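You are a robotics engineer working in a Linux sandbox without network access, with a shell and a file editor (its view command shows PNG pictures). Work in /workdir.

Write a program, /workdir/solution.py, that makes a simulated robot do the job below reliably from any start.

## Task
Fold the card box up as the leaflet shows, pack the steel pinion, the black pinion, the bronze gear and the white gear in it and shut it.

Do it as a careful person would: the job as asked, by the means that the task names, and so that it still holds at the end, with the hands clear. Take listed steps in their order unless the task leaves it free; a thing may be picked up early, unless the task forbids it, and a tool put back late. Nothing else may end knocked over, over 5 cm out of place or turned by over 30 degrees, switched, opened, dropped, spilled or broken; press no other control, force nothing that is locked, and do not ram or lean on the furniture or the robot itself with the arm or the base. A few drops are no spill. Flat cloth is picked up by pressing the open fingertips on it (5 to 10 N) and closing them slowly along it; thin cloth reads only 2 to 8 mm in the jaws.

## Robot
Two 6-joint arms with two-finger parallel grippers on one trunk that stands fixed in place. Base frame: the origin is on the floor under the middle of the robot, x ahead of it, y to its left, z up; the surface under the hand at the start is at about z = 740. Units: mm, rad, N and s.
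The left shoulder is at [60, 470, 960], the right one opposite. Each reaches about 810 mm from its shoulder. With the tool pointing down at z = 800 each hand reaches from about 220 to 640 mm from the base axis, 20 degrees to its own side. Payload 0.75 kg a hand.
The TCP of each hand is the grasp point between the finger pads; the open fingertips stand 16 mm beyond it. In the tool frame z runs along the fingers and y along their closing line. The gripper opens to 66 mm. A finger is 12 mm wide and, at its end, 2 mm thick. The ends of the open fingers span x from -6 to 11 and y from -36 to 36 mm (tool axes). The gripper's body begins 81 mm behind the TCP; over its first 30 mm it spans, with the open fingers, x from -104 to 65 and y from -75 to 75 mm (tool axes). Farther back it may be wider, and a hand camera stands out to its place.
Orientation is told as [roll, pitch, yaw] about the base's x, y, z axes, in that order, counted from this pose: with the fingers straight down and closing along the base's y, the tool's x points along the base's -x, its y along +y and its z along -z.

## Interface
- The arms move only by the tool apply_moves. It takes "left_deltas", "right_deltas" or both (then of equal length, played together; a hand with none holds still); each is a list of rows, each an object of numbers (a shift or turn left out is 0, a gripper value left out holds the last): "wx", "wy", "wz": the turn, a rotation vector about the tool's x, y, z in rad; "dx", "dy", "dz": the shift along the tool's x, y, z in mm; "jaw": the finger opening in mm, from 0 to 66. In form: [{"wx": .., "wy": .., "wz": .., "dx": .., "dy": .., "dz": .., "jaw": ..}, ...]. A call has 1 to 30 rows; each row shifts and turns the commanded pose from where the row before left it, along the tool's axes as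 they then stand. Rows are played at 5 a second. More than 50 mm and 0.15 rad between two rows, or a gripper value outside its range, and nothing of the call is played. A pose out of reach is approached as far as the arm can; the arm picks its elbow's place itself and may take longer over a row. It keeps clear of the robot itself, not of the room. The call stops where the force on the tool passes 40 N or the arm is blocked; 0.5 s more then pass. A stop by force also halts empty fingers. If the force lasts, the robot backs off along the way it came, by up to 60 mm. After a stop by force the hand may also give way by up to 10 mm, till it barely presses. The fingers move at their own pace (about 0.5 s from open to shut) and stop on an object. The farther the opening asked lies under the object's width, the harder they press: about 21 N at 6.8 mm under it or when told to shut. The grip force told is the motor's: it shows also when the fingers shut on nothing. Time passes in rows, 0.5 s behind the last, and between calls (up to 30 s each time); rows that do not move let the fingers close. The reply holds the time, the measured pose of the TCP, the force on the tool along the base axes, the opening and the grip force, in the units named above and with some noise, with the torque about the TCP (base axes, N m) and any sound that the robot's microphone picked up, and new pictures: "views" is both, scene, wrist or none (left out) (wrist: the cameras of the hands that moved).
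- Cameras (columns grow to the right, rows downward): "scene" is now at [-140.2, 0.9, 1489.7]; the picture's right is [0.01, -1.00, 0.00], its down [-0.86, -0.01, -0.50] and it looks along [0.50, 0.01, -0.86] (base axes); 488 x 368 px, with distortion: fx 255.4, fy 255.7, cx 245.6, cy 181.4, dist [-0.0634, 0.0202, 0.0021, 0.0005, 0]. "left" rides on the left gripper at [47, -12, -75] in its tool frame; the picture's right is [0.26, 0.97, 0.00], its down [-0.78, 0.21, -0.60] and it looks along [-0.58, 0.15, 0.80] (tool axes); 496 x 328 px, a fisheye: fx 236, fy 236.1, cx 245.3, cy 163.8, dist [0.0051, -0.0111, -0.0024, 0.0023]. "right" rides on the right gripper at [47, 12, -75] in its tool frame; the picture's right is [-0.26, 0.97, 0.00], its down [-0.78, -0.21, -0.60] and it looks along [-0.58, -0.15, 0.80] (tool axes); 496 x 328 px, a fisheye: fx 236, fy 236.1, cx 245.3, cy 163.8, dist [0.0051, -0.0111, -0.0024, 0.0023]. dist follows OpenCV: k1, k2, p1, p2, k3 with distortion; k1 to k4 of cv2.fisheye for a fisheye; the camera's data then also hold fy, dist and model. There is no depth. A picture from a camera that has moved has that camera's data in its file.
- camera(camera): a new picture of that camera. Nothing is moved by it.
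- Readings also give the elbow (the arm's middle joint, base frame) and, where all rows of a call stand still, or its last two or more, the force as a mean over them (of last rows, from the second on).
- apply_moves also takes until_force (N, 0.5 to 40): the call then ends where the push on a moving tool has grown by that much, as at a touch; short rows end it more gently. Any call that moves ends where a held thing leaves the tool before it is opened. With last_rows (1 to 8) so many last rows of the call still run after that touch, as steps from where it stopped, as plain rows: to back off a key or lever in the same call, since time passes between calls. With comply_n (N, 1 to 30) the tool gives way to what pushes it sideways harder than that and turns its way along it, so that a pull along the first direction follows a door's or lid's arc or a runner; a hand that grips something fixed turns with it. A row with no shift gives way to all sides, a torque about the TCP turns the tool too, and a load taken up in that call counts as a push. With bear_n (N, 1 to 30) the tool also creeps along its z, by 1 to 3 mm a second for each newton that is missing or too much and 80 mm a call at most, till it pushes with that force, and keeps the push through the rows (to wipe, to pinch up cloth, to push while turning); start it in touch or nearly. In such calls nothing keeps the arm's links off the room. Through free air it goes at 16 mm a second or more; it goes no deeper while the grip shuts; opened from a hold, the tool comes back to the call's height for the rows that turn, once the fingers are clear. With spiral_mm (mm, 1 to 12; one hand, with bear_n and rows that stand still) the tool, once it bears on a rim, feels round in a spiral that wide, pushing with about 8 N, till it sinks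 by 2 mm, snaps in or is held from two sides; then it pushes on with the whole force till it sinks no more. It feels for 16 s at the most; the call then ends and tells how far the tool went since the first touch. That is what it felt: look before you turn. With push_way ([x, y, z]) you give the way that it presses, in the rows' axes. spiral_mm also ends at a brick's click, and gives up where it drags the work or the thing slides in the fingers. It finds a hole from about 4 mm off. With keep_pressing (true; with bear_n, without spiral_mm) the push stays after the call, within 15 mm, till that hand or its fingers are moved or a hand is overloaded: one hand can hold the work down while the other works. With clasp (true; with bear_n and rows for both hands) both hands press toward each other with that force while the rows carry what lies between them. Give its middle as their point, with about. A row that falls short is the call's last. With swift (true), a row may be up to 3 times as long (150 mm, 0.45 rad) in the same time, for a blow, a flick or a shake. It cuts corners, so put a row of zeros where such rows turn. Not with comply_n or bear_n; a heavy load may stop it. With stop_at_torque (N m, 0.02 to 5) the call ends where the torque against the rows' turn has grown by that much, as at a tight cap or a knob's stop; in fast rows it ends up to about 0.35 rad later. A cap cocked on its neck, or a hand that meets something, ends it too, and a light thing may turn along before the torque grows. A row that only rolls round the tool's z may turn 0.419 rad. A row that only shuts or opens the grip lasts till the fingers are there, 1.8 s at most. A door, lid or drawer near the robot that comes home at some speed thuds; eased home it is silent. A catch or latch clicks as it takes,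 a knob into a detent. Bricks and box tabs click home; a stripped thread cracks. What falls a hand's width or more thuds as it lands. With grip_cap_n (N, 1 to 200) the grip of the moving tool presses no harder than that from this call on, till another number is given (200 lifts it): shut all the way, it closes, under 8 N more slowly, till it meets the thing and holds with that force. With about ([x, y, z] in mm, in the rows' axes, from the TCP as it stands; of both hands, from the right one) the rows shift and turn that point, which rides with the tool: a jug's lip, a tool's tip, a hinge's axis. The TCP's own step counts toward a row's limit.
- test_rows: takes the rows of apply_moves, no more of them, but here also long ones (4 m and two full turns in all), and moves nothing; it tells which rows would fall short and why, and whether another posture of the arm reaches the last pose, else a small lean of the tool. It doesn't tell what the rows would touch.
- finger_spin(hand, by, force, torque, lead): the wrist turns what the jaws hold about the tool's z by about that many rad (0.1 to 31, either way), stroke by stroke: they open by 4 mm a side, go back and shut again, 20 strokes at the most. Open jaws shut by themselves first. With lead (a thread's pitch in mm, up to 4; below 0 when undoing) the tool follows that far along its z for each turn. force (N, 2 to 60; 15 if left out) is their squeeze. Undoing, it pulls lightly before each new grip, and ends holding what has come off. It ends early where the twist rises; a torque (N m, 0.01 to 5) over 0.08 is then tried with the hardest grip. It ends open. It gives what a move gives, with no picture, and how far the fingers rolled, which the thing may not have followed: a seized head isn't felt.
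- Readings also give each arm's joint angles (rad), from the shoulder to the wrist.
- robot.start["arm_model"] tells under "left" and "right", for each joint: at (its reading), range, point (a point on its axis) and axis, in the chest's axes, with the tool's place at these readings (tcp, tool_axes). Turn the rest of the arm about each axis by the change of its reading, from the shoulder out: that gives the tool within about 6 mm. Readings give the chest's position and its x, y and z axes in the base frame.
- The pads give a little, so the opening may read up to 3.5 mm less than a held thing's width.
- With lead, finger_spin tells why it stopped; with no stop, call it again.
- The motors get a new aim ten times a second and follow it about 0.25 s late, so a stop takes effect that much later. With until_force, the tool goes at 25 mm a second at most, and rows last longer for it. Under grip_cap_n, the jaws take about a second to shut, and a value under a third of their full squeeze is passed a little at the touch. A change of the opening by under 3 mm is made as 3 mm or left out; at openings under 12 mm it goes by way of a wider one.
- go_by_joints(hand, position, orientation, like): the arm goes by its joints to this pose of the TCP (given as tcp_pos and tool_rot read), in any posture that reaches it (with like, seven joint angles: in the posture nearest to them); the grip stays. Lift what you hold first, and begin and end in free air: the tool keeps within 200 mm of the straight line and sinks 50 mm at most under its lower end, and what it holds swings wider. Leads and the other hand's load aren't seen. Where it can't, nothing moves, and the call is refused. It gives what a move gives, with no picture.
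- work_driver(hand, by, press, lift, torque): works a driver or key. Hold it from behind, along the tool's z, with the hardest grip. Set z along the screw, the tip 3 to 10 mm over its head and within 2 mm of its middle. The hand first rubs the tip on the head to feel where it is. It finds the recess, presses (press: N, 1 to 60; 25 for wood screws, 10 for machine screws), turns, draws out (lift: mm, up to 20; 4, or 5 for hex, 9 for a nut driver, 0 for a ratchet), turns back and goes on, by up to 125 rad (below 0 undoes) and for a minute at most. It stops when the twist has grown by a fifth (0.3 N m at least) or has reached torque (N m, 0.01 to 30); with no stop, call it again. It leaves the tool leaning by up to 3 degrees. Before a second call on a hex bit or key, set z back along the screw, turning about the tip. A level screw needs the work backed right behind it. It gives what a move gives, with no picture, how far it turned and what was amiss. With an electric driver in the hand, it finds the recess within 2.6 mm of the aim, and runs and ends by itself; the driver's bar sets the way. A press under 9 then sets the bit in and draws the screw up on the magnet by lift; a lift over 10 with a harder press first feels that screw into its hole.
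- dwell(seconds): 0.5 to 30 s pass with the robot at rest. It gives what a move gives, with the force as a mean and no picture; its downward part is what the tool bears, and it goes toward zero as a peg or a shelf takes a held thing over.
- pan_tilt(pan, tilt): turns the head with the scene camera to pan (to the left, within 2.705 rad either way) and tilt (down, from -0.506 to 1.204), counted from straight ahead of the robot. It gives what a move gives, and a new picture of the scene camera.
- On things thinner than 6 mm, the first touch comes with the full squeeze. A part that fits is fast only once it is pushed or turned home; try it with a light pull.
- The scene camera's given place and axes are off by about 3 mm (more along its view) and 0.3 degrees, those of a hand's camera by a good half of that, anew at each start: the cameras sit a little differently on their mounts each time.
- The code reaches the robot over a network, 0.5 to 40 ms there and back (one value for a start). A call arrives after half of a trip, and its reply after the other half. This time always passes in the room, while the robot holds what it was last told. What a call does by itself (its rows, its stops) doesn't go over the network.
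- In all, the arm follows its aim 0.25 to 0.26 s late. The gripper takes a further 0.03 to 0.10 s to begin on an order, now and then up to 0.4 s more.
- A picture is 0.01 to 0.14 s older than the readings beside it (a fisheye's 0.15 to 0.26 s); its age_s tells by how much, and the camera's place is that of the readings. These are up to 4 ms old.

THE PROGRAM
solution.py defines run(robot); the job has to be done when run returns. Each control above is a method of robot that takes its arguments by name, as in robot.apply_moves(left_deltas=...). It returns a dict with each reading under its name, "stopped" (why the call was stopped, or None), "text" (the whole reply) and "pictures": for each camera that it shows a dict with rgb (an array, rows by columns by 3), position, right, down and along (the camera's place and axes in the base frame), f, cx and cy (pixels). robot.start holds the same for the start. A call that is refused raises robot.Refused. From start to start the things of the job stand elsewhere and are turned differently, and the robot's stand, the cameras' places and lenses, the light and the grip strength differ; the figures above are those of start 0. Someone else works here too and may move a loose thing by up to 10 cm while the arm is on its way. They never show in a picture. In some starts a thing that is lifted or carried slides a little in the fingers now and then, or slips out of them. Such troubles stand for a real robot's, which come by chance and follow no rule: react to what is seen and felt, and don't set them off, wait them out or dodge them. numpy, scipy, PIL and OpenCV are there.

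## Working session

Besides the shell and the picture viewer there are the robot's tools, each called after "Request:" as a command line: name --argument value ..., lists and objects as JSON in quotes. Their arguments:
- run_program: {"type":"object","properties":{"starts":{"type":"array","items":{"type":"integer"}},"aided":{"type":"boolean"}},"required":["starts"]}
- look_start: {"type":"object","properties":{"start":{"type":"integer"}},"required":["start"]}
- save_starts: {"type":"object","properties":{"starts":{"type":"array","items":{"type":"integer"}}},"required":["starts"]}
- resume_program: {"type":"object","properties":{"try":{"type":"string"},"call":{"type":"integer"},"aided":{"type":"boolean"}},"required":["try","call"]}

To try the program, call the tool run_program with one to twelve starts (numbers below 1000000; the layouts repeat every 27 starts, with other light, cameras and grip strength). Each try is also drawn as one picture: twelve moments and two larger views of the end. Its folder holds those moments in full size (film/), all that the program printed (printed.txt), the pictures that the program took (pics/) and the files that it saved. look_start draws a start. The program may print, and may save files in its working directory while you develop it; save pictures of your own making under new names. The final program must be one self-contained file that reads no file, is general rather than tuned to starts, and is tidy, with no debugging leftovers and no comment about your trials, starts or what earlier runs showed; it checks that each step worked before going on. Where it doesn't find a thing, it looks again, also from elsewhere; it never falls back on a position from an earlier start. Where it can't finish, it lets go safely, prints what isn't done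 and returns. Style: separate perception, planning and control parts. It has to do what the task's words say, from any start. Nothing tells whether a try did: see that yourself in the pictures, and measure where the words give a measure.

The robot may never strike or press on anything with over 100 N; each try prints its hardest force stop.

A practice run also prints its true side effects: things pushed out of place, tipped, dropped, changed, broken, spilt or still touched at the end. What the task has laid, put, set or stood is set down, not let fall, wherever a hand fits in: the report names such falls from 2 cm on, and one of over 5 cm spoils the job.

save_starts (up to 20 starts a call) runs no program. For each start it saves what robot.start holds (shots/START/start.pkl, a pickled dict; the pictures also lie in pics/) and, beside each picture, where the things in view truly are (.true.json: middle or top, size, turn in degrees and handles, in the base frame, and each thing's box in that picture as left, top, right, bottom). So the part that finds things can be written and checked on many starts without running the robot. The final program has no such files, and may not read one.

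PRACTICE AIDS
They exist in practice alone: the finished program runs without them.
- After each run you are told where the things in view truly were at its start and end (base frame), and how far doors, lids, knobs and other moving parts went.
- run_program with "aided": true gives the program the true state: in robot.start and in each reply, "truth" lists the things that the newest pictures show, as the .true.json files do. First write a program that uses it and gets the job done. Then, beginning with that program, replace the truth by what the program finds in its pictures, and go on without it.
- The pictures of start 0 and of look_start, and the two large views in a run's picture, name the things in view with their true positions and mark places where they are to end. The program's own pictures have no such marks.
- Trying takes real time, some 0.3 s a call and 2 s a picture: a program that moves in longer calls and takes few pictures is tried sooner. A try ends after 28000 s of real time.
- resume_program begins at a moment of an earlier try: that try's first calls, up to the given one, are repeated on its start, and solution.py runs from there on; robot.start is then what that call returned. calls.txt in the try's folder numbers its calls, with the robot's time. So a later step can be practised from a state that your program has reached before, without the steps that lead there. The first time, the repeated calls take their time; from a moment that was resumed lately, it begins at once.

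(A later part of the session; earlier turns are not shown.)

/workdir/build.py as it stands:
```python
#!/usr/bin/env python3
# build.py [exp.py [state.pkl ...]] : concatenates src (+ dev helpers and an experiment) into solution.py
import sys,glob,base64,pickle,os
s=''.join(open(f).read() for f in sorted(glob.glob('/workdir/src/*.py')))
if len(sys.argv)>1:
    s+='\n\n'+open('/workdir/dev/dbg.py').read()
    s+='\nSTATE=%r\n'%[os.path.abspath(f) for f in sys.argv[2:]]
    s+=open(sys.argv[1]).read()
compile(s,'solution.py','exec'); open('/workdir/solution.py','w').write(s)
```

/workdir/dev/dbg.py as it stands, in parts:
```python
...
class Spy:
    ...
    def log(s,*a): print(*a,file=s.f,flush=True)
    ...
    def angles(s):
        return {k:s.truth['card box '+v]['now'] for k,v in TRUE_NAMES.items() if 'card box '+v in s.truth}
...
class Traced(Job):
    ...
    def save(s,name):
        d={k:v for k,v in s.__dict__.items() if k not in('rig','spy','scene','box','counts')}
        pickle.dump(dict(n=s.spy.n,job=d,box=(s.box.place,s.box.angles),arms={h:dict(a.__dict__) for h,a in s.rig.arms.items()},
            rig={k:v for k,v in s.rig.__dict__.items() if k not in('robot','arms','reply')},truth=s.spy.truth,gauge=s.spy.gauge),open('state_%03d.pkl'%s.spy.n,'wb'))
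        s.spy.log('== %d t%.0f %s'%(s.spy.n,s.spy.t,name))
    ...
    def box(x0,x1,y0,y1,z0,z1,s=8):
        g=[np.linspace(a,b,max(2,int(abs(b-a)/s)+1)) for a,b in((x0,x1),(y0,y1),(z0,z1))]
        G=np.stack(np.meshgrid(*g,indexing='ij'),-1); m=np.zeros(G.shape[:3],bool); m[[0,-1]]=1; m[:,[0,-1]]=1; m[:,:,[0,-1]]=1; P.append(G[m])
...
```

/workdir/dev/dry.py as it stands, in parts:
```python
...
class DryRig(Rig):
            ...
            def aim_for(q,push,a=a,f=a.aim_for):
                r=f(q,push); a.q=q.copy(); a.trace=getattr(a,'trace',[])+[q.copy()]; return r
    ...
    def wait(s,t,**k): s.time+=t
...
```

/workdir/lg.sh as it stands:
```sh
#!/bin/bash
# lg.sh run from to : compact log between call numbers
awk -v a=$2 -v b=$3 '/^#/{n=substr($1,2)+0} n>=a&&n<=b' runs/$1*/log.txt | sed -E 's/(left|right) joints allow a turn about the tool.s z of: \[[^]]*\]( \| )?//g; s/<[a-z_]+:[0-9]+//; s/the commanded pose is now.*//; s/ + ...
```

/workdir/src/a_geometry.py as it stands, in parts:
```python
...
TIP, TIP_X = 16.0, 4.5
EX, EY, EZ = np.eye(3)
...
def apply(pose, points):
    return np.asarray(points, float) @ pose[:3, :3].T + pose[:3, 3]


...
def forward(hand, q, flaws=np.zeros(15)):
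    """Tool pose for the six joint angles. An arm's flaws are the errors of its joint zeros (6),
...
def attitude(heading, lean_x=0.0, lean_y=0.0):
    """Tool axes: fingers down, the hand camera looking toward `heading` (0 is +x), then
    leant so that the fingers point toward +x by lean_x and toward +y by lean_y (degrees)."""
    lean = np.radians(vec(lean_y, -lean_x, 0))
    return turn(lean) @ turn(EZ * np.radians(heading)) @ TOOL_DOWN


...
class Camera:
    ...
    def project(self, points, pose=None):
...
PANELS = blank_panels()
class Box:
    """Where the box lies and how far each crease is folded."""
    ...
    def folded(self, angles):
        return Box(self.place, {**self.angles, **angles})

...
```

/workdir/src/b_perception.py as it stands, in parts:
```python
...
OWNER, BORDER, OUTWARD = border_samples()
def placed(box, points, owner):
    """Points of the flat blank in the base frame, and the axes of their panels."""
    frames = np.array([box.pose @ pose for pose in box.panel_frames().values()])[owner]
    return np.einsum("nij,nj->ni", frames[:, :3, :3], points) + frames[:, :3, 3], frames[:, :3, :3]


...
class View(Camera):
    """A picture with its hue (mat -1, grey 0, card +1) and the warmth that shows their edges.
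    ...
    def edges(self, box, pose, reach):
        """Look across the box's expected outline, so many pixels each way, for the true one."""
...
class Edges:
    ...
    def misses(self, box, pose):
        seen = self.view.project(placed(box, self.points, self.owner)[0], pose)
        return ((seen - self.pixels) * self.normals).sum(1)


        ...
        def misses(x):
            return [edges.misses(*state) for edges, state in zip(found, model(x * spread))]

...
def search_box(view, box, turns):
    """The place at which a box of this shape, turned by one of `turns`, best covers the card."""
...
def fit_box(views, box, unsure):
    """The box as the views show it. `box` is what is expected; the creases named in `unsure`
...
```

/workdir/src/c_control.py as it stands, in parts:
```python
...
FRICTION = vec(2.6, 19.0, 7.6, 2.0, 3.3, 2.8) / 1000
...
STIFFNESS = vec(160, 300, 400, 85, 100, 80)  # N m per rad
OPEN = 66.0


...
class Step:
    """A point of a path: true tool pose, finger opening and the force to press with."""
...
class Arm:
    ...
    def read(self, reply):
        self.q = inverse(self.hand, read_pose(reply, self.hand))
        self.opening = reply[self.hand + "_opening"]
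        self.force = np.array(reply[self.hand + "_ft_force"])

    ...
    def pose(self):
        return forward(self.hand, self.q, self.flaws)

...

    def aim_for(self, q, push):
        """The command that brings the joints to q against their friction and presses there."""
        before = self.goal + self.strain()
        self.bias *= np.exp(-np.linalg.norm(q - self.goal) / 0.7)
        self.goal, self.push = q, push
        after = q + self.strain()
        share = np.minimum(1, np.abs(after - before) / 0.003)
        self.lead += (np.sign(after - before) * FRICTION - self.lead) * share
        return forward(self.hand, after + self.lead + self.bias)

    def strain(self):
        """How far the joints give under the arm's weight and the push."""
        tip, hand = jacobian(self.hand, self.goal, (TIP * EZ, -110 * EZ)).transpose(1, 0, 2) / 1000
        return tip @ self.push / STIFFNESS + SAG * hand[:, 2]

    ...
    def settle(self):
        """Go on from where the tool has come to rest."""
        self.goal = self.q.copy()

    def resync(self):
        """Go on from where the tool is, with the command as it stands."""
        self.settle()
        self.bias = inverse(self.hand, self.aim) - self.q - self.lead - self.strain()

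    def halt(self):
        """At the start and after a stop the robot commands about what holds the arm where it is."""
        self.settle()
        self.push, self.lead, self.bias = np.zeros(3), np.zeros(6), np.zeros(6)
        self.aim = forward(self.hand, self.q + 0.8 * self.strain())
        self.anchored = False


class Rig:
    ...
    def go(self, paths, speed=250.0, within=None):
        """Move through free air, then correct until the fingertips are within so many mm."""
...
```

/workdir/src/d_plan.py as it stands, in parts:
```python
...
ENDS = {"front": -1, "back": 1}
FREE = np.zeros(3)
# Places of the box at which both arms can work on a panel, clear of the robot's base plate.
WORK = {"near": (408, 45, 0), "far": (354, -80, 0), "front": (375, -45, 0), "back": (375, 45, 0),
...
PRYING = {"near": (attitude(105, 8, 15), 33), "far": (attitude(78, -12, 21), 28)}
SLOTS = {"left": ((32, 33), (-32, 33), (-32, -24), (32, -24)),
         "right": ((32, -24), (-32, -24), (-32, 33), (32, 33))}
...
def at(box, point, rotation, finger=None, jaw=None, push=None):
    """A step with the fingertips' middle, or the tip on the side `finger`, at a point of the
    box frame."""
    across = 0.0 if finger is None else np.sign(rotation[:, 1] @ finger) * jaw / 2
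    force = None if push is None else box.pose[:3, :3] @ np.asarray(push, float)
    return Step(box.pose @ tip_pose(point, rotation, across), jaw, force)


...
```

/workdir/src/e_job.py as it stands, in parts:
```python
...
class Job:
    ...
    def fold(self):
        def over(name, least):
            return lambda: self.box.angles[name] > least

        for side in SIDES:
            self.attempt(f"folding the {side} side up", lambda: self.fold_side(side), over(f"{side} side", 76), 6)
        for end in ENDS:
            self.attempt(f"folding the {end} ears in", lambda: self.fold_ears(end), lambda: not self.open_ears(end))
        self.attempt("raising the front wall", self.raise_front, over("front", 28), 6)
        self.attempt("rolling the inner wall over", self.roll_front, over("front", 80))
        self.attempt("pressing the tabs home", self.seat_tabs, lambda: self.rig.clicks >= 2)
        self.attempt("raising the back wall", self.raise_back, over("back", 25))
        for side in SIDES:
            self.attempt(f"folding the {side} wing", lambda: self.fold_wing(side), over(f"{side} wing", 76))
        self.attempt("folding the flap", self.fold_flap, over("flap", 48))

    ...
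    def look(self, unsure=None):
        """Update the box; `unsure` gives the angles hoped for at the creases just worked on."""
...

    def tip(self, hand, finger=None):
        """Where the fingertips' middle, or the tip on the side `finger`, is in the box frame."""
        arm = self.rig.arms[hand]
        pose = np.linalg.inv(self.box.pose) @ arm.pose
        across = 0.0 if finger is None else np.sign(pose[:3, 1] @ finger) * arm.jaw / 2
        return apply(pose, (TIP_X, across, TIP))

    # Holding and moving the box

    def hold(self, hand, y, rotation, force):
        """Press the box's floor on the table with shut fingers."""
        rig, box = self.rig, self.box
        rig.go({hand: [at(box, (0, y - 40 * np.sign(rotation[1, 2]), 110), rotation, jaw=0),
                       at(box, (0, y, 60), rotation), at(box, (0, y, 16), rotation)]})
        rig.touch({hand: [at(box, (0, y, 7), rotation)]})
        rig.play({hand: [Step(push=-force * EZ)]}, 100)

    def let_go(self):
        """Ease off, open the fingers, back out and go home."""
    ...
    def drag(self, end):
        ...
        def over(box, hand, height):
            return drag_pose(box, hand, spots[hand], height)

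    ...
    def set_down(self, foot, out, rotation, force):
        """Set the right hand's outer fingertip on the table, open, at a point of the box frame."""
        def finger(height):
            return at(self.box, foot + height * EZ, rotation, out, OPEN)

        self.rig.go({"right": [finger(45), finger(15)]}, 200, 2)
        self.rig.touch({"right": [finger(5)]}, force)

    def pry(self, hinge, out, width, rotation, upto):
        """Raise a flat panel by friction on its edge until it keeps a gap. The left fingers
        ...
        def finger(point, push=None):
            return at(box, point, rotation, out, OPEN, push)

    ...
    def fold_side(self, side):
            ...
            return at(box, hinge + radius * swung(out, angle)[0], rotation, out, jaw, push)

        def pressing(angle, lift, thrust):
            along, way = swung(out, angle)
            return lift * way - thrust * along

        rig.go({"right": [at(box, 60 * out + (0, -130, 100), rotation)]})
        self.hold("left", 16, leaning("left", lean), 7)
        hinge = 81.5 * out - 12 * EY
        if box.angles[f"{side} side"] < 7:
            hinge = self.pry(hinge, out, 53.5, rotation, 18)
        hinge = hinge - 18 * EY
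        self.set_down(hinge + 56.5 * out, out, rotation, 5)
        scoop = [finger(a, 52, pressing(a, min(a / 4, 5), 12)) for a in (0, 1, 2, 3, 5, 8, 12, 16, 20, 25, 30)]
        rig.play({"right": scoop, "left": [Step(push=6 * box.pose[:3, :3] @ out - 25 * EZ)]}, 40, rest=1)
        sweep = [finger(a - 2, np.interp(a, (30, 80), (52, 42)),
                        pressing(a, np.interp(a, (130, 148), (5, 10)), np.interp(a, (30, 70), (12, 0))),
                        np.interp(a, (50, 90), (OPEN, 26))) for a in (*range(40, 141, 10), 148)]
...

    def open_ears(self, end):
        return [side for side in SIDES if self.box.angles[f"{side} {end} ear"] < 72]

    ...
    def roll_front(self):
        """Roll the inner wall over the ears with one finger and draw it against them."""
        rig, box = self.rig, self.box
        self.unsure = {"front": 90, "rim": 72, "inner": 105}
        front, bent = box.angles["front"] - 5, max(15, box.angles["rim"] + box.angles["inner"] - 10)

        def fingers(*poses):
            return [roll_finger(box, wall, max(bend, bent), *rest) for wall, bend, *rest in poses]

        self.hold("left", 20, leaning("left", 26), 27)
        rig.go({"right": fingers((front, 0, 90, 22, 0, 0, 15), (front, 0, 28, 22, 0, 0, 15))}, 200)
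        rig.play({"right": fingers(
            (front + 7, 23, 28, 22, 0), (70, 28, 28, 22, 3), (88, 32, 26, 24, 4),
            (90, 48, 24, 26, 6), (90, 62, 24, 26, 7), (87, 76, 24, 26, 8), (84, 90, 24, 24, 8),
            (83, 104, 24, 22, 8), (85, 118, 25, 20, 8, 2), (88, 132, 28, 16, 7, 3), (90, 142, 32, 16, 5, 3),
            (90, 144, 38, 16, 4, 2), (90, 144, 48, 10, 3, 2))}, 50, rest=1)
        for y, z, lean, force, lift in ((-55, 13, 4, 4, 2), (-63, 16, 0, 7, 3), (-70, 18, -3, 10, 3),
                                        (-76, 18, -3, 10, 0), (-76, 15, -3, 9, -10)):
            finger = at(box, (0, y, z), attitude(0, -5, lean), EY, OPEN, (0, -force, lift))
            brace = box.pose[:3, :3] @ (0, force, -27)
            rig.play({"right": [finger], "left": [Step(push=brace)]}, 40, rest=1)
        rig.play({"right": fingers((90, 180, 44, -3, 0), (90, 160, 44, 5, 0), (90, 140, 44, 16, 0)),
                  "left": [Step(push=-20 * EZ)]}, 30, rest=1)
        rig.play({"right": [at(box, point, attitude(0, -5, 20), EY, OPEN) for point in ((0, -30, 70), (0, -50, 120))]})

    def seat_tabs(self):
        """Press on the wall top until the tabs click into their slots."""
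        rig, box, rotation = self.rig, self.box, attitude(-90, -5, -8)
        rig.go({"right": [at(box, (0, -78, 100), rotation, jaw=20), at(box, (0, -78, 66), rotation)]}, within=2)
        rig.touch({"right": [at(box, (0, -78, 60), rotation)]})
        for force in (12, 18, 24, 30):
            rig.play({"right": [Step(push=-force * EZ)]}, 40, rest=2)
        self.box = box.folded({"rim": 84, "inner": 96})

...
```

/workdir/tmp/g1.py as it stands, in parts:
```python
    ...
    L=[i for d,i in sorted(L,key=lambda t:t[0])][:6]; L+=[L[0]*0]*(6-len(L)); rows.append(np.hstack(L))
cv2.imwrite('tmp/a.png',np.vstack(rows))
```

```bash
cd /workdir
python3 - <<'E'
import re
p='src/c_control.py'; s=open(p).read()
old=s[s.index("    def aim_for(self, q, push):"):s.index("    def strain(self):")]
new='''    def aim_for(self, q, push):
        """The command that brings the joints to q against their friction and presses there."""
        before, way = self.goal + self.strain(self.push), np.linalg.norm(q - self.goal)
        self.bias *= np.exp(-way / 0.7)
        self.goal, self.push = q, push
        after = q + self.strain(push)
        if way < 1e-4 and push[2] < -HOLDING:
            before = q + self.strain(FREE)
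        share = np.minimum(1, np.abs(after - before) / 0.003)
        self.lead += (np.sign(after - before) * FRICTION - self.lead) * share
        return forward(self.hand, after + self.lead + self.bias)

'''
s=s.replace(old,new)
s=s.replace('''    def strain(self):
        """How far the joints give under the arm's weight and the push."""''','''    def strain(self, push):
        """How far the joints give under the arm's weight and a push."""''')
s=s.replace("return tip @ self.push / STIFFNESS","return tip @ push / STIFFNESS")
s=s.replace("self.lead - self.strain()","self.lead - self.strain(self.push)").replace("0.8 * self.strain()","0.8 * self.strain(FREE)")
s=s.replace("OPEN = 66.0\n","HOLDING = 18.0  # a hand that stands and presses down this hard must not lose force to friction\nOPEN = 66.0\nFREE = np.zeros(3)\n")
open(p,'w').write(s)
p='src/d_plan.py'; s=open(p).read()
s=s.replace("FREE = np.zeros(3)\n","")
open(p,'w').write(s)
E
grep -n "strain" src/*.py dev/dbg.py dev/dry.py; cat dev/dry.py | head -80
```

```text
src/c_control.py:59:        before, way = self.goal + self.strain(self.push), np.linalg.norm(q - self.goal)
src/c_control.py:62:        after = q + self.strain(push)
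src/c_control.py:64:            before = q + self.strain(FREE)
src/c_control.py:69:    def strain(self, push):
src/c_control.py:87:        self.bias = inverse(self.hand, self.aim) - self.q - self.lead - self.strain(self.push)
src/c_control.py:93:        self.aim = forward(self.hand, self.q + 0.8 * self.strain(FREE))
# offline kinematic dry run: python3 dev/dry.py [filter] [x y yaw]
import sys,glob,pickle,functools
exec(''.join(open(f).read() for f in sorted(glob.glob('/workdir/src/*.py')))); exec(open('/workdir/dev/dbg.py').read())
DRY=True; STATE=None; hand_cloud=functools.lru_cache(None)(hand_cloud)
ONLY=sys.argv[1] if len(sys.argv)>1 else ''
def arm_cloud(h,q,jaw):
    T=forward(h,q); C=hand_cloud(round(jaw/4)*4); P=apply(T,C); w=T[:3,3]-200*T[:3,2]
    r=turn(EZ*-side_of(h)*q[0])@turn(EY*q[1]); e=shoulder(h)+r@vec(59.5,0,300)
    u=unit(e-w); a=unit(np.cross(u,EZ)); b=np.cross(u,a); s=np.arange(0,300,15)[:,None,None]; t=(np.arange(8)*np.pi/4)[None,:,None]
    F=(w+u*s+32*(a*np.cos(t)+b*np.sin(t))).reshape(-1,3)
    return np.vstack([P,F]),np.r_[C[:,2],np.full(len(F),-300)]
def panel_gap(box,P):
    out={}; Fr=box.panel_frames()
    for n,(_,_,_,o) in PANELS.items():
        L=apply(np.linalg.inv(box.pose@Fr[n]),P); o=np.array(o); lo,hi=np.r_[o.min(0),0],np.r_[o.max(0),CARD]
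        out[n]=np.linalg.norm(np.maximum(0,np.maximum(lo-L,L-hi)),axis=1)
    return out
class DryRig(Rig):
    def __init__(s):
        super().__init__(type('R',(),dict(start=pickle.load(open('/workdir/shots/0/start.pkl','rb')),n=0))()); s.time=0; s.calls=0
        for a in s.arms.values():
            def aim_for(q,push,a=a,f=a.aim_for):
                r=f(q,push); a.q=q.copy(); a.trace=getattr(a,'trace',[])+[q.copy()]; return r
            a.aim_for=aim_for
    def _send(s,rows):
        n=max(len(getattr(s.arms[h],'trace',[])) for h in rows); m=len(next(iter(rows.values()))); s.time+=m/5+0.6; s.calls+=1
        log=[{h:((a.trace[k],rows[h][min(m-1,k*m//n)]['jaw']) if h in rows else (a.q,a.jaw)) for h,a in s.arms.items()} for k in range(n)]
        for h in rows:
            if not all(0<=r['jaw']<=66 for r in rows[h]) or len(rows[h])>30: print('BAD ROWS',len(rows[h]),max(r['jaw'] for r in rows[h]))
        for a in s.arms.values(): a.trace=[]; a.opening=max(a.jaw,20 if s.gear else 0)
        s.reply=dict(stopped=None,text='')
        f=sys._getframe(1); o=[]
        while f:
            if isinstance(f.f_locals.get('self'),Job) and f.f_code.co_name not in('attempt','do','fold','<lambda>'): o.append('%s:%d'%(f.f_code.co_name,f.f_lineno))
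            f=f.f_back
        if o and o[0].startswith('twist'):
            for h in rows: s.arms[h].opening=max(s.arms[h].opening,2.5)
        if ONLY not in s.job.doing: return
        box=s.job.shown or s.job.box
        hh=pl=tb=999; reach=0; near={}; q4=[9,0]; roll=0; leaf=0
        for row in log:
            C={h:arm_cloud(h,*row[h]) for h in HANDS}
            hh=min(hh,cKDTree(C['left'][0]).query(C['right'][0],distance_upper_bound=60)[0].min())
            for h in rows:
                P,z=C[h]
                pl=min(pl,np.maximum(P[:,0]-165,P[:,2]-845).min()); tb=min(tb,P[z<-30,2].min()-740); q=row[h][0]
                T=forward(h,q); reach=max(reach,stretch(h,T)); q4=[min(q4[0],q[4]),max(q4[1],q[4])]; roll=max(roll,abs(q[3]),abs(q[5])); leaf=max(leaf,P[:,0].max())
                for n,d in panel_gap(box,P).items():
                    for part,m in (('t',z>-20),('B',z<=-20)):
                        if d[m].min()<(4 if part=='t' else 10): k=h[0]+part+':'+SHORT.get(n,n); near[k]=min(near.get(k,99),d[m].min())
        bad=[t for t,c in (('hands %.0f'%hh,hh<25),('plate %.0f'%pl,pl<15),('table %.0f'%tb,tb<12),('reach %.0f'%reach,reach>585),('q4 %.2f-%.2f'%tuple(q4),q4[0]<.4 or q4[1]>2.1),('roll %.2f'%roll,roll>2.8),('xmax %.0f'%leaf,leaf>620)) if c]
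        if bad or near: print('  ','<'.join(o[:2]),' '.join(bad),'|',' '.join('%s=%.0f'%kv for kv in near.items()))
    gear=False
    def wait(s,t,**k): s.time+=t
    def anchor(s,h): pass
    def turn_head(s,*a): pass
    def picture(s,n,path=None):
        if path: s.play({n:path},300,rest=3)
class DryJob(Job):
    def __init__(s): 
        Job.__init__(s,type('R',(),dict(start=pickle.load(open('/workdir/shots/0/start.pkl','rb'))))()); s.spy=type('S',(),dict(log=lambda *a:0))(); s.rig=DryRig(); s.rig.job=s; s.shown=None
    def attempt(s,name,action,done,*a):
        s.doing=name; s.unsure={}; print(name,'t %.0f calls %d'%(s.rig.time,s.rig.calls))
        try: action()
        except Failure as e: print('FAILURE',e)
        s.shown=s.box.folded(s.unsure); s.let_go(); s.look(s.unsure); s.shown=None
    def look(s,unsure=None):
        s.box=s.box.folded(unsure or {})
        if any('side' in n or 'ear' in n for n in unsure or {}): s.inspect((0,70*(1 if s.box.place[1]>0 else -1),0))
    def clear_gears(s): pass
if __name__=='__main__':
    J=DryJob(); J.box=Box((float(sys.argv[2]),float(sys.argv[3]),np.radians(float(sys.argv[4]))) if len(sys.argv)>2 else (381,28,0))
    J.doing='survey'; J.rig.go({h:[home(h)] for h in HANDS})
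    for h in HANDS:
        for p in survey_poses(h,J.box): J.rig.go({h:[p]},300)
        J.rig.go({h:[home(h)]},300)
    J.fold()
    for g in ((540,400),(500,-420),(540,330),(550,-330)):
        g=vec(*g); find_gears=lambda v,b:[g]; J.sort_gears=lambda v:([],[g]); J.rig.gear=True; J.packed=getattr(J,'packed',[])
        J.attempt("packing",J.pack_one,None)
```

```bash
cd /workdir; python3 - <<'E'
p='src/e_job.py'; s=open(p).read()
old=s[s.index("        hinge = 81.5 * out - 12 * EY\n"):s.index("    def open_ears(self, end):")]
new='''        hinge, start = 81.5 * out - 12 * EY, box.angles[f"{side} side"]
        if start < 7:
            hinge = self.pry(hinge, out, 53.5, rotation, 18)
        hinge = hinge - 18 * EY
        brace = [Step(push=6 * box.pose[:3, :3] @ out - 25 * EZ)]
        if start < 45:
            self.set_down(hinge + 56.5 * out, out, rotation, 5)
            scoop = [finger(a, 52, pressing(a, min(a / 4, 5), 12)) for a in (0, 1, 2, 3, 5, 8, 12, 16, 20, 25, 30)]
            rig.play({"right": scoop, "left": brace}, 40, rest=1)
        else:
            rig.go({"right": [finger(60, 110), finger(start - 25, 48)], "left": brace}, 150)
        sweep = [finger(a - 2, np.interp(a, (30, 80), (52, 42)),
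                        pressing(a, np.interp(a, (130, 148), (5, 10)), np.interp(a, (30, 70), (12, 0))),
                        np.interp(a, (50, 90), (OPEN, 26))) for a in (*range(40, 141, 10), 148) if a > start - 20]
        rig.play({"right": sweep}, 70, rest=1)
        for force in range(11, 26, 2):
            reach = self.tip("right", out) - hinge - self.slid("left")
            if np.degrees(np.arctan2(reach[2], reach @ out)) > SWEPT[side]:
                break
            rig.play({"right": [finger(152, 42, pressing(152, force, 0), 26)]}, 70)
        rig.arms["right"].settle()
        rig.wait(8, right=box.pose[:3, :3] @ pressing(152, 9, 0))
        back = [finger(a, 44, FREE, np.interp(a, (80, 125), (50, 26))) for a in (135, 120, 105, 90, 78)]
        rig.play({"right": back + [finger(82, 87, jaw=50)]})

'''
s=s.replace(old,new)
s=s.replace('''    # Holding and moving the box
''','''    def slid(self, hand):
        """How far the box has taken a hand along that presses on it."""
        arm = self.rig.arms[hand]
        return (apply(arm.pose, TIP * EZ) - apply(arm.target, TIP * EZ)) @ self.box.pose[:3, :3] * (1, 1, 0)

    # Holding and moving the box
''')
s=s.replace('over(f"{side} side", 76), 6)','over(f"{side} side", 84), 6)')
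old=s[s.index('        rig.go({"right": fingers((front, 0, 90'):s.index("    def seat_tabs(self):")]
new='''        rig.go({"right": fingers((front, 0, 90, 22, 0, 0, 15), (front, 0, 22, 22, 0, 0, 15))}, 200)
        rig.play({"right": fingers((front + 7, 23, 22, 22, 0), *ROLL),
                  "left": [Step(push=box.pose[:3, :3] @ (0, -6, -27))]}, 50, rest=1)
        pull = [at(box, (0, y, 10), attitude(0, -5, lean), EY, OPEN, (0, -force, lift)) for y, lean, force, lift in PULL]
        brace = [Step(push=box.pose[:3, :3] @ (0, 0.6 * force, -27)) for _, _, force, _ in PULL]
        rig.play({"right": pull, "left": brace}, 40, together=True)
        rig.play({"right": [at(box, point, attitude(0, -5, lean), EY, OPEN) for point, lean in
                            (((0, -45, 14), 0), ((0, -30, 70), 20), ((0, -50, 120), 20))]}, 80)

'''
s=s.replace(old,new)
open(p,'w').write(s)
p='src/d_plan.py'; s=open(p).read()
s=s.replace('''SLOTS = {''','''SWEPT = {"near": 152, "far": 148}  # how far the fingertip has to go for a side to stay upright
# Rolling the inner wall over: front wall's angle, bend beyond it, fingertip's distance from the
# crease, lean, force and drag. Then drawing it in while its tabs scrape: y, lean, force and lift.
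ROLL = ((70, 28, 20, 22, 3), (88, 32, 18, 24, 5), (90, 48, 17, 26, 8), (90, 62, 17, 26, 10),
        (88, 76, 17, 26, 11), (86, 90, 17, 24, 11), (85, 104, 19, 22, 10), (86, 118, 23, 20, 9, 2),
        (88, 132, 28, 16, 7, 3), (90, 142, 32, 16, 5, 3), (90, 144, 38, 16, 4, 2), (90, 144, 48, 10, 3, 2))
PULL = ((-54, 7, 5, 2), (-61, 4, 9, 3), (-65, 2, 14, 4), (-68, 0, 18, 4), (-70, -2, 22, 4),
        (-72, -4, 25, 3), (-72, -6, 25, 0), (-72, -7, 12, 0), (-68, -8, 0, 0))
SLOTS = {''')
open(p,'w').write(s)
E
python3 dev/dry.py rolling | grep -A14 "^rolling"
cat > dev/x3.py <<'E'
USE_TRUTH=True
def script(job):
    rig=job.rig; job.look()
    if STEP:
        play=rig.play
        def stepwise(paths,*a,**k):
            if len(paths.get('right',[]))>8:
                for i,p in enumerate(paths['right']):
                    play({h:[v[min(i,len(v)-1)]] for h,v in paths.items()},*a)
            else: play(paths,*a,**k)
        rig.play=stepwise
    try: job.roll_front()
    except Failure as e: job.spy.log('!!',e)
    job.let_go(); job.look(job.unsure); job.save('rolled')
STEP=True
E
./build.py dev/x3.py runs/061_start11/state_343.pkl runs/061_start0/state_351.pkl runs/061_start5/state_340.pkl runs/061_start20/state_350.pkl
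```

```text
rolling the inner wall over t 518 calls 198
   hold:1094<roll_front:1374  | lB:fB=7 lB:nB=7
   hold:1096<roll_front:1374  | lt:floor=2 lB:fB=0 lB:nB=0
   hold:1097<roll_front:1374  | lt:floor=2 lB:fB=0 lB:nB=0
   roll_front:1375  | rt:In=2 rB:In=0
   roll_front:1376  | rt:In=0 rB:In=0 lt:floor=2 lB:fB=0 lB:nB=0 rt:Rim=0 rt:Fr=0 rB:Rim=0 rB:Fr=3
   roll_front:1380 hands 17 | rt:Fr=0 rB:Fr=3 rt:Rim=0 rB:Rim=0 rB:In=0 lt:floor=2 lB:fB=0 lB:nB=0 rt:In=0
   roll_front:1381 hands 9 | rt:Rim=0 rB:Rim=6 rt:In=0 rB:In=0 rt:Fr=0
   let_go:1107  | lt:floor=2 lB:fB=0 lB:nB=0
pressing the tabs home t 554 calls 209
raising the back wall t 572 calls 217
folding the near wing t 614 calls 231
folding the far wing t 665 calls 247
folding the flap t 708 calls 261
packing t 750 calls 275
```

```bash
cd /workdir; python3 - <<'E'
p='src/d_plan.py'; s=open(p).read()
old=s[s.index("PULL = (("):s.index("SLOTS = {")]
new='''PULL = ((-54, 8, 5, 2), (-61, 6, 9, 3), (-65, 4, 14, 4), (-68, 2, 18, 4), (-70, 0, 22, 4),
        (-72, -2, 25, 3), (-72, -3.5, 25, 0), (-72, -4.5, 12, 0), (-68, -5, 0, 0))
'''
s=s.replace(old,new)
open(p,'w').write(s)
p='src/e_job.py'; s=open(p).read()
s=s.replace("(((0, -45, 14), 0), ((0, -30, 70), 20)","(((0, -48, 14), 10), ((0, -30, 70), 20)")
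open(p,'w').write(s)
E
python3 dev/dry.py rolling | grep -A10 "^rolling" | grep hands
./build.py dev/x3.py runs/061_start11/state_343.pkl runs/061_start0/state_351.pkl runs/061_start5/state_340.pkl runs/061_start20/state_350.pkl
```

```text
   roll_front:1380 hands 22 | rt:Fr=0 rB:Fr=3 rt:Rim=0 rB:Rim=0 rB:In=0 lt:floor=2 lB:fB=0 lB:nB=0 rt:In=2
   roll_front:1381 hands 24 | rB:Rim=0 rt:In=0 rB:In=0 rt:Rim=0 rB:Fr=2 rt:Fr=0
```

Request:
resume_program --try "061_start11" --call 343 --aided true

```text
start 11: the program crashed; ended at 704 s after 21 calls; force stops 1, the hardest at 40 N; side effects: none; picture: runs/062_start11/film.png
truly, at the start (base frame, mm): card box middle [342.0, -103.0, 741.0], turned 9.0 degrees; steel pinion middle [508.0, 215.0, 749.0], turned -77.0 degrees; card box inside top [342.0, -101.0, 743.0], turned 9.0 degrees; black pinion middle [473.0, 148.0, 749.0], turned -107.0 degrees; bronze gear middle [500.0, -1.0, 749.0], turned -25.0 degrees; white gear middle [521.0, -77.0, 749.0], turned 4.0 degrees; card box lid middle [308.0, 105.0, 741.0], turned to 0.0 degrees (shut 90.0, open 0.0); card box lid flap middle [291.0, 202.0, 741.0], turned to 0.0 degrees (shut 90.0, open 0.0); card box right lid wing middle [403.0, 125.0, 741.0], turned to 0.0 degrees (shut 90.0, open 0.0); card box left side middle [235.0, -121.0, 741.0], turned to -0.0 degrees (shut 90.0, open 0.0); card box left lid wing middle [211.0, 93.0, 741.0], turned to 0.0 degrees (shut 90.0, open 0.0); card box back wall middle [324.0, 4.0, 741.0], turned to -0.0 degrees (shut 90.0, open 0.0); card box left back ear middle [218.0, -15.0, 741.0], turned to 0.0 degrees (shut 90.0, open 0.0); card box right back ear middle [431.0, 21.0, 741.0], turned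 to 0.0 degrees (shut 90.0, open 0.0); card box left front ear middle [253.0, -227.0, 741.0], turned to -0.0 degrees (shut 90.0, open 0.0); card box front wall middle [360.0, -210.0, 741.0], turned to -0.0 degrees (shut 90.0, open 0.0)
truly, at the end (base frame, mm): card box middle [378.0, 59.0, 742.0], turned 1.0 degrees; steel pinion middle [562.0, 483.0, 749.0], turned -74.0 degrees; card box inside top [378.0, 61.0, 743.0], turned 1.0 degrees; black pinion middle [504.0, 481.0, 749.0], turned -107.0 degrees; bronze gear middle [532.0, 432.0, 749.0], turned -26.0 degrees; white gear middle [562.0, -500.0, 749.0], turned 5.0 degrees; card box lid flap middle [374.0, 369.0, 742.0], turned to 0.2 degrees (shut 90.0, open 0.0); card box left lid wing middle [278.0, 273.0, 742.0], turned to 0.2 degrees (shut 90.0, open 0.0); card box lid middle [375.0, 271.0, 741.0], turned to 0.0 degrees (shut 90.0, open 0.0); card box right lid wing middle [473.0, 275.0, 742.0], turned to 0.2 degrees (shut 90.0, open 0.0); card box back wall middle [377.0, 168.0, 742.0], turned to -0.0 degrees (shut 90.0, open 0.0); card box left back ear middle [320.0, 139.0, 773.0], turned to 86.5 degrees (shut 90.0, open 0.0); card box right back ear middle [432.0, 140.0, 771.0], turned to 85.9 degrees (shut 90.0, open 0.0)
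truly, parts that move: card box lid turns from 90 (shut) to 0 (open) degrees: 0 at the start, -0.2 to 0.1 on the way, 0 at the end; card box lid flap turns from 90 (shut) to 0 (open) degrees: 0 at the start, 0 to 0.3 on the way, 0.2 at the end; card box right lid wing turns from 90 (shut) to 0 (open) degrees: 0 at the start, 0 to 0.3 on the way, 0.2 at the end; card box left side turns from 90 (shut) to 0 (open) degrees: -0 at the start, -0 to 134.5 on the way, 80.7 at the end; card box left lid wing turns from 90 (shut) to 0 (open) degrees: 0 at the start, 0 to 0.2 on the way, 0.2 at the end; card box back wall turns from 90 (shut) to 0 (open) degrees: -0 at the start, -0.1 to 0.4 on the way, -0 at the end; card box left back ear turns from 90 (shut) to 0 (open) degrees: 0 at the start, -0.5 to 147.1 on the way, 86.5 at the end; card box right back ear turns from 90 (shut) to 0 (open) degrees: 0 at the start, -30.9 to 146 on the way, 85.9 at the end

    try: script(job); print('DONE')
         ~~~~~~^^^^^
  File "solution.py", line 1626, in script
    job.let_go(); job.look(job.unsure); job.save('rolled')
                                        ~~~~~~~~^^^^^^^^^^
  File "solution.py", line 1555, in save
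    pickle.dump(dict(n=s.spy.n,job=d,box=(s.box.place,s.box.angles),arms={h:dict(a.__dict__) for h,a in s.rig.arms.items()},
    ~~~~~~~~~~~^^^^^^^^^^^^^^^^^^^^^^^^^^^^^^^^^^^^^^^^^^^^^^^^^^^^^^^^^^^^^^^^^^^^^^^^^^^^^^^^^^^^^^^^^^^^^^^^^^^^^^^^^^^^^
        rig={k:v for k,v in s.rig.__dict__.items() if k not in('robot','arms','reply')},truth=s.spy.truth,gauge=s.spy.gauge),open('state_%03d.pkl'%s.spy.n,'wb'))
        ^^^^^^^^^^^^^^^^^^^^^^^^^^^^^^^^^^^^^^^^^^^^^^^^^^^^^^^^^^^^^^^^^^^^^^^^^^^^^^^^^^^^^^^^^^^^^^^^^^^^^^^^^^^^^^^^^^^^^^^^^^^^^^^^^^^^^^^^^^^^^^^^^^^^^^^^^
AttributeError: Can't get local object 'script.<locals>.stepwise'

Traceback (most recent call last):
  File "solution.py", line 1598, in run
    if job.box is not None: job.save('end')
                            ~~~~~~~~^^^^^^^
  File "solution.py", line 1555, in save
    pickle.dump(dict(n=s.spy.n,job=d,box=(s.box.place,s.box.angles),arms={h:dict(a.__dict__) for h,a in s.rig.arms.items()},
    ~~~~~~~~~~~^^^^^^^^^^^^^^^^^^^^^^^^^^^^^^^^^^^^^^^^^^^^^^^^^^^^^^^^^^^^^^^^^^^^^^^^^^^^^^^^^^^^^^^^^^^^^^^^^^^^^^^^^^^^^
AttributeError: Can't get local object 'script.<locals>.stepwise'
```

```bash
cd /workdir; ./lg.sh 062 0 999
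```

```text
#344 look:1067 pic scene box(378,28,0,0) Fr=50 Rim=1 In=17 Bk=0 Lid=-0 Fl=0 fS=86 nS=80 fW=0 nW=0 fB=86 nB=87 fF=86 nF=87 st(562,483,749,0) bl(504,481,749,0) br(532,432,749,0) wh(562,-500,74
   LOOK (379,32,0.5) err(0.8,0.1,0.2) Fr=46[-4?] Rim=7[+6?] In=17 Fl=1 fS=85 fW=1 fB=86 fF=85 nS=80 nB=87 nF=86
#345 hold:1094  L(-2,22,10) e(-2,2,-6) F(0,0,4) j0
#346 hold:1096  L(-3,23,5) e(-3,1,-2) F(-2,3,16) j0
#347 hold:1097  L(-3,23,5) e(0,0,-0) F(6,-6,25) j0
#348 roll_front:1375  R(-3,-182,35) e(-3,0,-2) F(-8,-6,4) j66
#349 roll_front:1376  L(-3,23,5) e(0,0,-0) F(5,2,28) j0 R(-1,-160,50) e(0,-1,-4) F(0,-2,-7) j66 Fr=58
#350 roll_front:1376  L(-3,23,5) e(0,0,-0) F(4,2,28) j0 R(-1,-128,63) e(-1,0,-3) F(-10,-10,2) j66 Fr=76 fF=88
#351 roll_front:1376  L(-3,23,5) e(0,0,-0) F(5,2,29) j0 R(-1,-104,61) e(-1,-2,-3) F(-9,-14,3) j66 Fr=91 Rim=9 In=25 fF=96 nF=92
#352 roll_front:1376  L(-3,23,5) e(0,0,-0) F(3,3,28) j0 R(-1,-97,56) e(0,-2,-2) F(4,-3,8) j66 Rim=19 In=33 fF=120 nF=100
#353 roll_front:1376  L(-3,23,5) e(0,0,-0) F(4,2,28) j0 R(-2,-93,52) e(-1,-2,-3) F(-7,-11,10) j66 Rim=34 fF=122
#354 roll_front:1376  L(-3,23,5) e(0,0,-0) F(4,2,27) j0 R(-1,-92,50) e(-1,-1,-1) F(3,1,12) j66 Rim=38 In=35
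#355 roll_front:1376  L(-2,23,5) e(0,0,-0) F(4,2,27) j0 R(-1,-92,50) e(-1,0,1) F(-8,-10,14) j66 In=38 fF=117
#356 roll_front:1376  L(-2,23,5) e(0,0,-0) F(5,2,27) j0 R(-1,-92,49) e(0,-1,5) F(-13,-14,18) j66 In=43 fF=119
#357 roll_front:1376  L(-2,23,5) e(0,0,-0) F(0,2,6) j0 R(1,-90,50) e(2,-3,12) F(4,2,3) j66 Rim=40 In=46 fS=85 fF=117 nF=102 stopped in row 1 (right hand): the force on the tool passed its li
!! stopped in row 1 (right hand): the force on the tool passed its limit at 40 N (the readings are from after the stop);
#358 let_go:1107  L(-2,23,6) e(0,0,0) F(-3,4,1) j0 fF=115
#359 let_go:1109  L(-72,489,171) e(-1,-1,1) F(10,1,-0) j66 In=44 fF=108 nF=100
#360 let_go:1107  R(1,-91,50) e(0,0,1) F(-2,-3,2) j66
#361 let_go:1109  R(-94,-580,169) e(-3,1,-1) F(10,-1,-3) j66 box(378,59,1,0)
#362 let_go:1111 go_by_joints
#363 let_go:1111 go_by_joints
   LOOK (379,64,0.8) err(0.9,0.7,-0.5) Fr=45[-47?] Rim=63[+23?] In=97[+54?] fS=85 fB=86 fF=85[-22?] nS=80 nB=87 nF=86[-13?]
end
```

```bash
cd /workdir
ls tmp/*.py; ls runs/05[78]_*/look_* runs/06*/look_* | wc -l; grep -h "LOOK" runs/058_start0/log.txt | tail -14 | cut -c1-220
```

```text
tmp/col.py
tmp/crop.py
tmp/d1.py
tmp/d2.py
tmp/d3.py
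tmp/d4.py
tmp/d5.py
tmp/fit1.py
tmp/fit2.py
tmp/fk.py
tmp/fr.py
tmp/fr2.py
tmp/fr3.py
tmp/g1.py
tmp/geo.py
tmp/hand.py
tmp/t1.py
tmp/t2.py
tmp/t3.py
tmp/t4.py
tmp/t5.py
tmp/top.py
tmp/w1.py
237
   LOOK (372,28,0.5) err(-0.4,-2.7,0.2) Fr=90 Rim=69[-8?] In=95[-7?] Fl=2 fS=89 fB=86 fF=85[-4?] nS=85[-5?] nW=1 nB=87 nF=85[-4?] 
   LOOK (372,28,0.5) err(-0.4,-3.2,0.1) Fr=90 Rim=84[-10?] In=96[+12?] Fl=2 fS=89 fB=86 fF=85[-5?] nS=85[-5?] nW=2 nB=87 nF=86[-4?] 
   LOOK (362,10,-1.1) err(-0.4,-4.3,-0.4) Fr=91 Rim=85[-8?] In=97[+11?] Bk=35[-4] Lid=10[+3] Fl=-8[-10] fS=88 fW=-1 fB=86 fF=87[-3?] nS=85[-5?] nB=87 nF=86[-3?] 
   LOOK (361,10,-1.7) err(-0.2,-2.1,1.0) Fr=90 Rim=85[-8] In=97[+10] Bk=39 Lid=5 Fl=-14 fS=89 fB=85 fF=84[-5?] nS=89 nW=85 nB=87 nF=85[-5] 
   LOOK (359,7,-1.8) err(-1.1,-4.3,-0.1) Fr=91 Rim=93 In=86 Bk=38 Lid=2 Fl=-14 fS=88 fW=85 fB=87 fF=86[-3?] nS=90 nW=86 nB=87 nF=88 
   LOOK (357,4,-2.0) err(-0.7,-5.6,-0.3) Fr=92 Rim=93 In=86 Bk=33 Lid=5 Fl=53[-6] fS=88 fW=86 fB=86 fF=87 nS=90 nW=86 nB=87 nF=88 
   LOOK (357,4,-2.2) err(-0.6,-5.1,-0.5) Fr=92 Rim=93 In=86 Bk=33 Lid=3 Fl=56[-3] fS=88 fW=86 fB=86 fF=87 nS=90 nW=86 nB=87 nF=88 
   LOOK (358,4,-2.1) err(-0.5,-5.2,-0.4) Fr=92 Rim=93 In=86 Bk=34 Lid=3 Fl=56[-3] fS=88 fW=86 fB=86 fF=87 nS=90 nW=86 nB=87 nF=88 
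   LOOK (358,4,-2.1) err(-0.4,-5.1,-0.4) Fr=92 Rim=93 In=86 Bk=34 Lid=3 Fl=56[-3] fS=88 fW=86 fB=86 fF=87 nS=90 nW=86 nB=87 nF=88 
   LOOK (358,4,-2.1) err(-0.5,-5.3,-0.4) Fr=92 Rim=93 In=86 Bk=34 Lid=3 Fl=56[-3] fS=88 fW=86 fB=86 fF=87 nS=90 nW=86 nB=87 nF=88 
   LOOK (358,4,-2.1) err(-0.5,-5.3,-0.5) Fr=92 Rim=93 In=86 Bk=33 Lid=3 Fl=56[-3] fS=88 fW=86 fB=86 fF=87 nS=90 nW=86 nB=87 nF=88 
   LOOK (358,4,-2.1) err(-0.5,-5.2,-0.4) Fr=92 Rim=93 In=86 Bk=34 Lid=3 Fl=56[-3] fS=88 fW=86 fB=86 fF=87 nS=90 nW=86 nB=87 nF=88 
   LOOK (358,4,-2.1) err(-0.5,-5.2,-0.5) Fr=92 Rim=93 In=86 Bk=33 Lid=3 Fl=56[-3] fS=88 fW=86 fB=86 fF=87 nS=90 nW=86 nB=87 nF=88 
   LOOK (358,4,-2.1) err(-0.5,-5.2,-0.5) Fr=92 Rim=93 In=86 Bk=33 Lid=3 Fl=56[-3] fS=88 fW=86 fB=86 fF=87 nS=90 nW=86 nB=87 nF=88 
```

```bash
cd /workdir; cat > dev/off.py <<'E'
# offline helpers for look pickles
import sys,glob,pickle,time
exec(''.join(open(f).read() for f in sorted(glob.glob('/workdir/src/*.py')))); exec(open('/workdir/dev/dbg.py').read())
def load(f):
    d=pickle.load(open(f,'rb')); vs=[]
    for v in d['views']:
        data=dict(right=v['pose'][:3,0],down=v['pose'][:3,1],along=v['pose'][:3,2],position=v['pose'][:3,3],f=v['focal'][0],fy=v['focal'][1],cx=v['centre'][0],cy=v['centre'][1],dist=v['dist'],model='fisheye' if v['fisheye'] else '',rgb=v['rgb'])
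        vs.append(View(data,d['gains'][v['name']],v['name'],v['q']))
    d['views']=vs; return d
def overlay(view,boxes,scale=4,edges=None,pad=25):
    px=view.project(placed(boxes[0],BORDER,OWNER)[0]); lo=np.maximum(px.min(0)-pad,0).astype(int); hi=np.minimum(px.max(0)+pad,view.rgb.shape[1::-1]).astype(int)
    im=cv2.resize(view.rgb[lo[1]:hi[1],lo[0]:hi[0]],None,fx=scale,fy=scale,interpolation=cv2.INTER_CUBIC)
    for b,c in zip(boxes,((0,255,0),(255,0,0),(255,255,0))):
        p=(view.project(placed(b,BORDER,OWNER)[0])-lo+.5)*scale-.5
        for i in range(len(PANELS)): cv2.polylines(im,[np.round(p[OWNER==i]*8).astype(np.int32)],True,c,1,cv2.LINE_AA,3)
    if edges is not None:
        for p in (edges.pixels-lo+.5)*scale-.5: cv2.circle(im,tuple(np.round(p).astype(int)),1,(255,255,255),-1)
    return im
def save(name,ims):
    h=max(i.shape[0] for i in ims); cv2.imwrite(name,np.hstack([np.pad(i,((0,h-i.shape[0]),(0,4),(0,0))) for i in ims])[...,::-1])
E
cat > tmp/p1.py <<'E'
exec(open('/workdir/dev/off.py').read())
d=load('runs/058_start0/look_421.pkl'); v=d['views'][0]
T=Box(d['place'],{**d['before'][1],**d['true']}); print(T.place,T.angles,d['fresh'])
b,_=fit_box([v],search_box(v,Box(*d['before']).folded(d['unsure']),range(-24,25,3)),d['unsure'])
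px=overlay(v,[T],7); raw=cv2.resize(px,None,fx=1,fy=1)
E_=v.edges(T,v.pose,3)
im=overlay(v,[T],7,E_)
import copy
save('tmp/a.png',[im])
print(np.round(E_.misses(T,v.pose),1)); print([list(PANELS)[i] for i in np.unique(E_.owner)])
for i in np.unique(E_.owner): print(list(PANELS)[i],(E_.owner==i).sum(),np.round(np.median(E_.misses(T,v.pose)[E_.owner==i]),2))
E
python3 tmp/p1.py
```

```text
[358.    9.1  -0. ] {'front': 89.5, 'rim': 92.9, 'inner': 86.4, 'back': 35.2, 'lid': 2.9, 'flap': 58.9, 'far side': 90.0, 'far wing': 86.0, 'far back ear': 86.9, 'far front ear': 89.6, 'near side': 89.8, 'near wing': 85.6, 'near back ear': 86.9, 'near front ear': 89.6} ['back', 'lid', 'flap', 'far wing', 'near wing']
[-2.2 -2.2 -2.2 -2.2 -2.2 -2.1 -2.1 -2.1 -2.1 -2.1 -2.1 -2.1 -2.1 -2.1 -2.1 -2.1 -2.2 -2.2 -2.2 -2.2 -2.3 -2.4 -2.4 -2.5 -2.5 -2.4 -2.  -1.7 -1.3 -1.2 -0.8 -0.8 -0.3 -0.2 -0.1 -0.2 -0.2 -0.2 -0.2
 -0.2 -0.2 -0.2 -0.2 -0.1 -0.2 -0.2 -0.1 -0.2 -0.2 -0.2 -0.3 -0.2 -0.2 -0.1 -0.1 -0.2 -0.2 -0.2 -0.1 -0.1 -0.2 -0.2 -0.1 -0.1 -0.8 -0.8 -0.9 -0.9 -1.  -0.9 -0.9 -0.9 -0.9 -0.9 -0.9 -0.9 -0.9 -0.8
 -0.7 -0.8 -0.8 -0.8 -0.7 -0.7 -0.7 -0.8 -0.8 -0.8 -0.8 -0.8 -0.9 -1.  -1.  -1.1 -1.1 -1.  -0.5 -0.4 -0.3 -0.3 -0.5 -0.5 -0.3 -0.3 -0.3 -0.3 -0.6 -1.1 -1.1 -1.  -1.  -0.9 -0.8 -0.8 -0.8 -0.7 -0.8
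 -0.7 -0.7 -0.7 -0.7 -0.8 -0.8 -0.7 -0.7 -0.8 -0.9 -0.9 -0.9 -0.9 -0.9 -0.9 -0.9 -0.9 -0.9 -0.9 -0.9 -0.8 -3.2 -2.8 -2.8 -2.7  0.  -0.  -0.  -0.1 -0.1 -0.   0.1  0.3  0.  -0.  -0.1 -0.1 -0.1 -0.
 -0.1 -0.1 -0.1 -0.   0.  -0.5 -0.8 -0.1  0.   0.   0.   0.   0.   0.  -0.  -0.  -0.   0.1  0.1  0.1  0.1  0.1  0.1  0.  -0.  -0.   0.   0.   0.1  0.1  0.1  0.1 -0.  -0.  -0.1 -0.1  0.  -0.1 -0.4
 -0.8 -1.3 -0.6 -0.8 -0.5  0.   0.1  0.2  0.1 -0.  -0.1 -0.2 -0.1 -0.1 -0.2 -0.3 -0.3 -0.2 -0.2 -0.2 -0.2 -0.2 -0.2 -0.2 -0.2 -0.2 -0.2 -0.2 -0.2 -0.2 -0.3 -0.3 -0.3 -0.4 -0.7 -1.3 -1.1 -0.9 -0.7
 -0.4  0.  -0.1 -0.2 -0.2 -0.2 -0.2 -0.2 -0.2 -0.2 -0.3 -0.2 -0.2 -0.2 -0.2 -0.2 -0.2 -0.2 -0.2 -0.1 -0.1 -0.1 -0.1 -0.1 -0.1 -0.2 -0.3 -0.4 -0.4 -0.3 -0.4 -0.3 -2.1 -2.2 -2.3 -2.4 -2.5 -0.3 -0.2
 -0.2 -0.2 -0.2 -0.1 -0.1  0.   0.2  0.  -0.1 -0.1 -0.2 -0.2 -0.2 -0.1 -0.1 -0.2 -0.2 -0.2 -0.2 -0.2 -0.1 -0.  -0.1 -0.1 -0.1  0.   0.   0.1  0.1  0.   0.1 -0.1 -0.1 -0.1  0.   0.1 -2.5 -2.4 -2.2
 -2.1 -2.1 -2.1 -2.  -2.  -2.  -2.  -2.  -2.  -2.  -2.  -2.  -1.9 -0.4 -1.5 -1.4 -1.4 -1.6 -1.5 -1.3 -1.3 -1.3 -1.4 -0.9  0.   0.1  0.1  0.1  0.1  0.1  0.1  0.1  0.1  0.1  0.2  0.1  0.1  0.1  0.1
  0.1  0.1  0.1  0.   0.1  0.1  0.2  0.1  0.1  0.1  0.1  0.1  0.2  0.1  0.1  0.2  0.1  0.1  0.2  0.1  0.2  0.1  0.1  0.1  0.1  0.2  0.2  0.2  0.2  0.2  0.2  0.1  0.1  0.1  0.2  0.2  0.2  0.2  0.2
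  0.2  0.1  0.1  0.1 -2.1 -2.  -2.  -2.  -2.  -2.  -2.1 -2.1 -2.2 -2.3 -2.3 -2.2 -1.7 -1.5 -1.6 -1.6 -1.6 -1.4 -1.4 -1.4 -1.4]
['floor', 'front', 'rim', 'inner', 'back', 'lid', 'flap', 'far side', 'far wing', 'far back ear', 'far front ear', 'near side', 'near wing', 'near front ear']
floor 64 -0.53
front 42 -0.8
rim 32 -0.84
inner 4 -2.82
back 18 -0.04
lid 37 0.02
flap 33 -0.18
far side 41 -0.23
far wing 32 -0.12
far back ear 6 -0.02
far front ear 16 -2.03
near side 42 0.11
near wing 27 0.15
near front ear 21 -1.96
```

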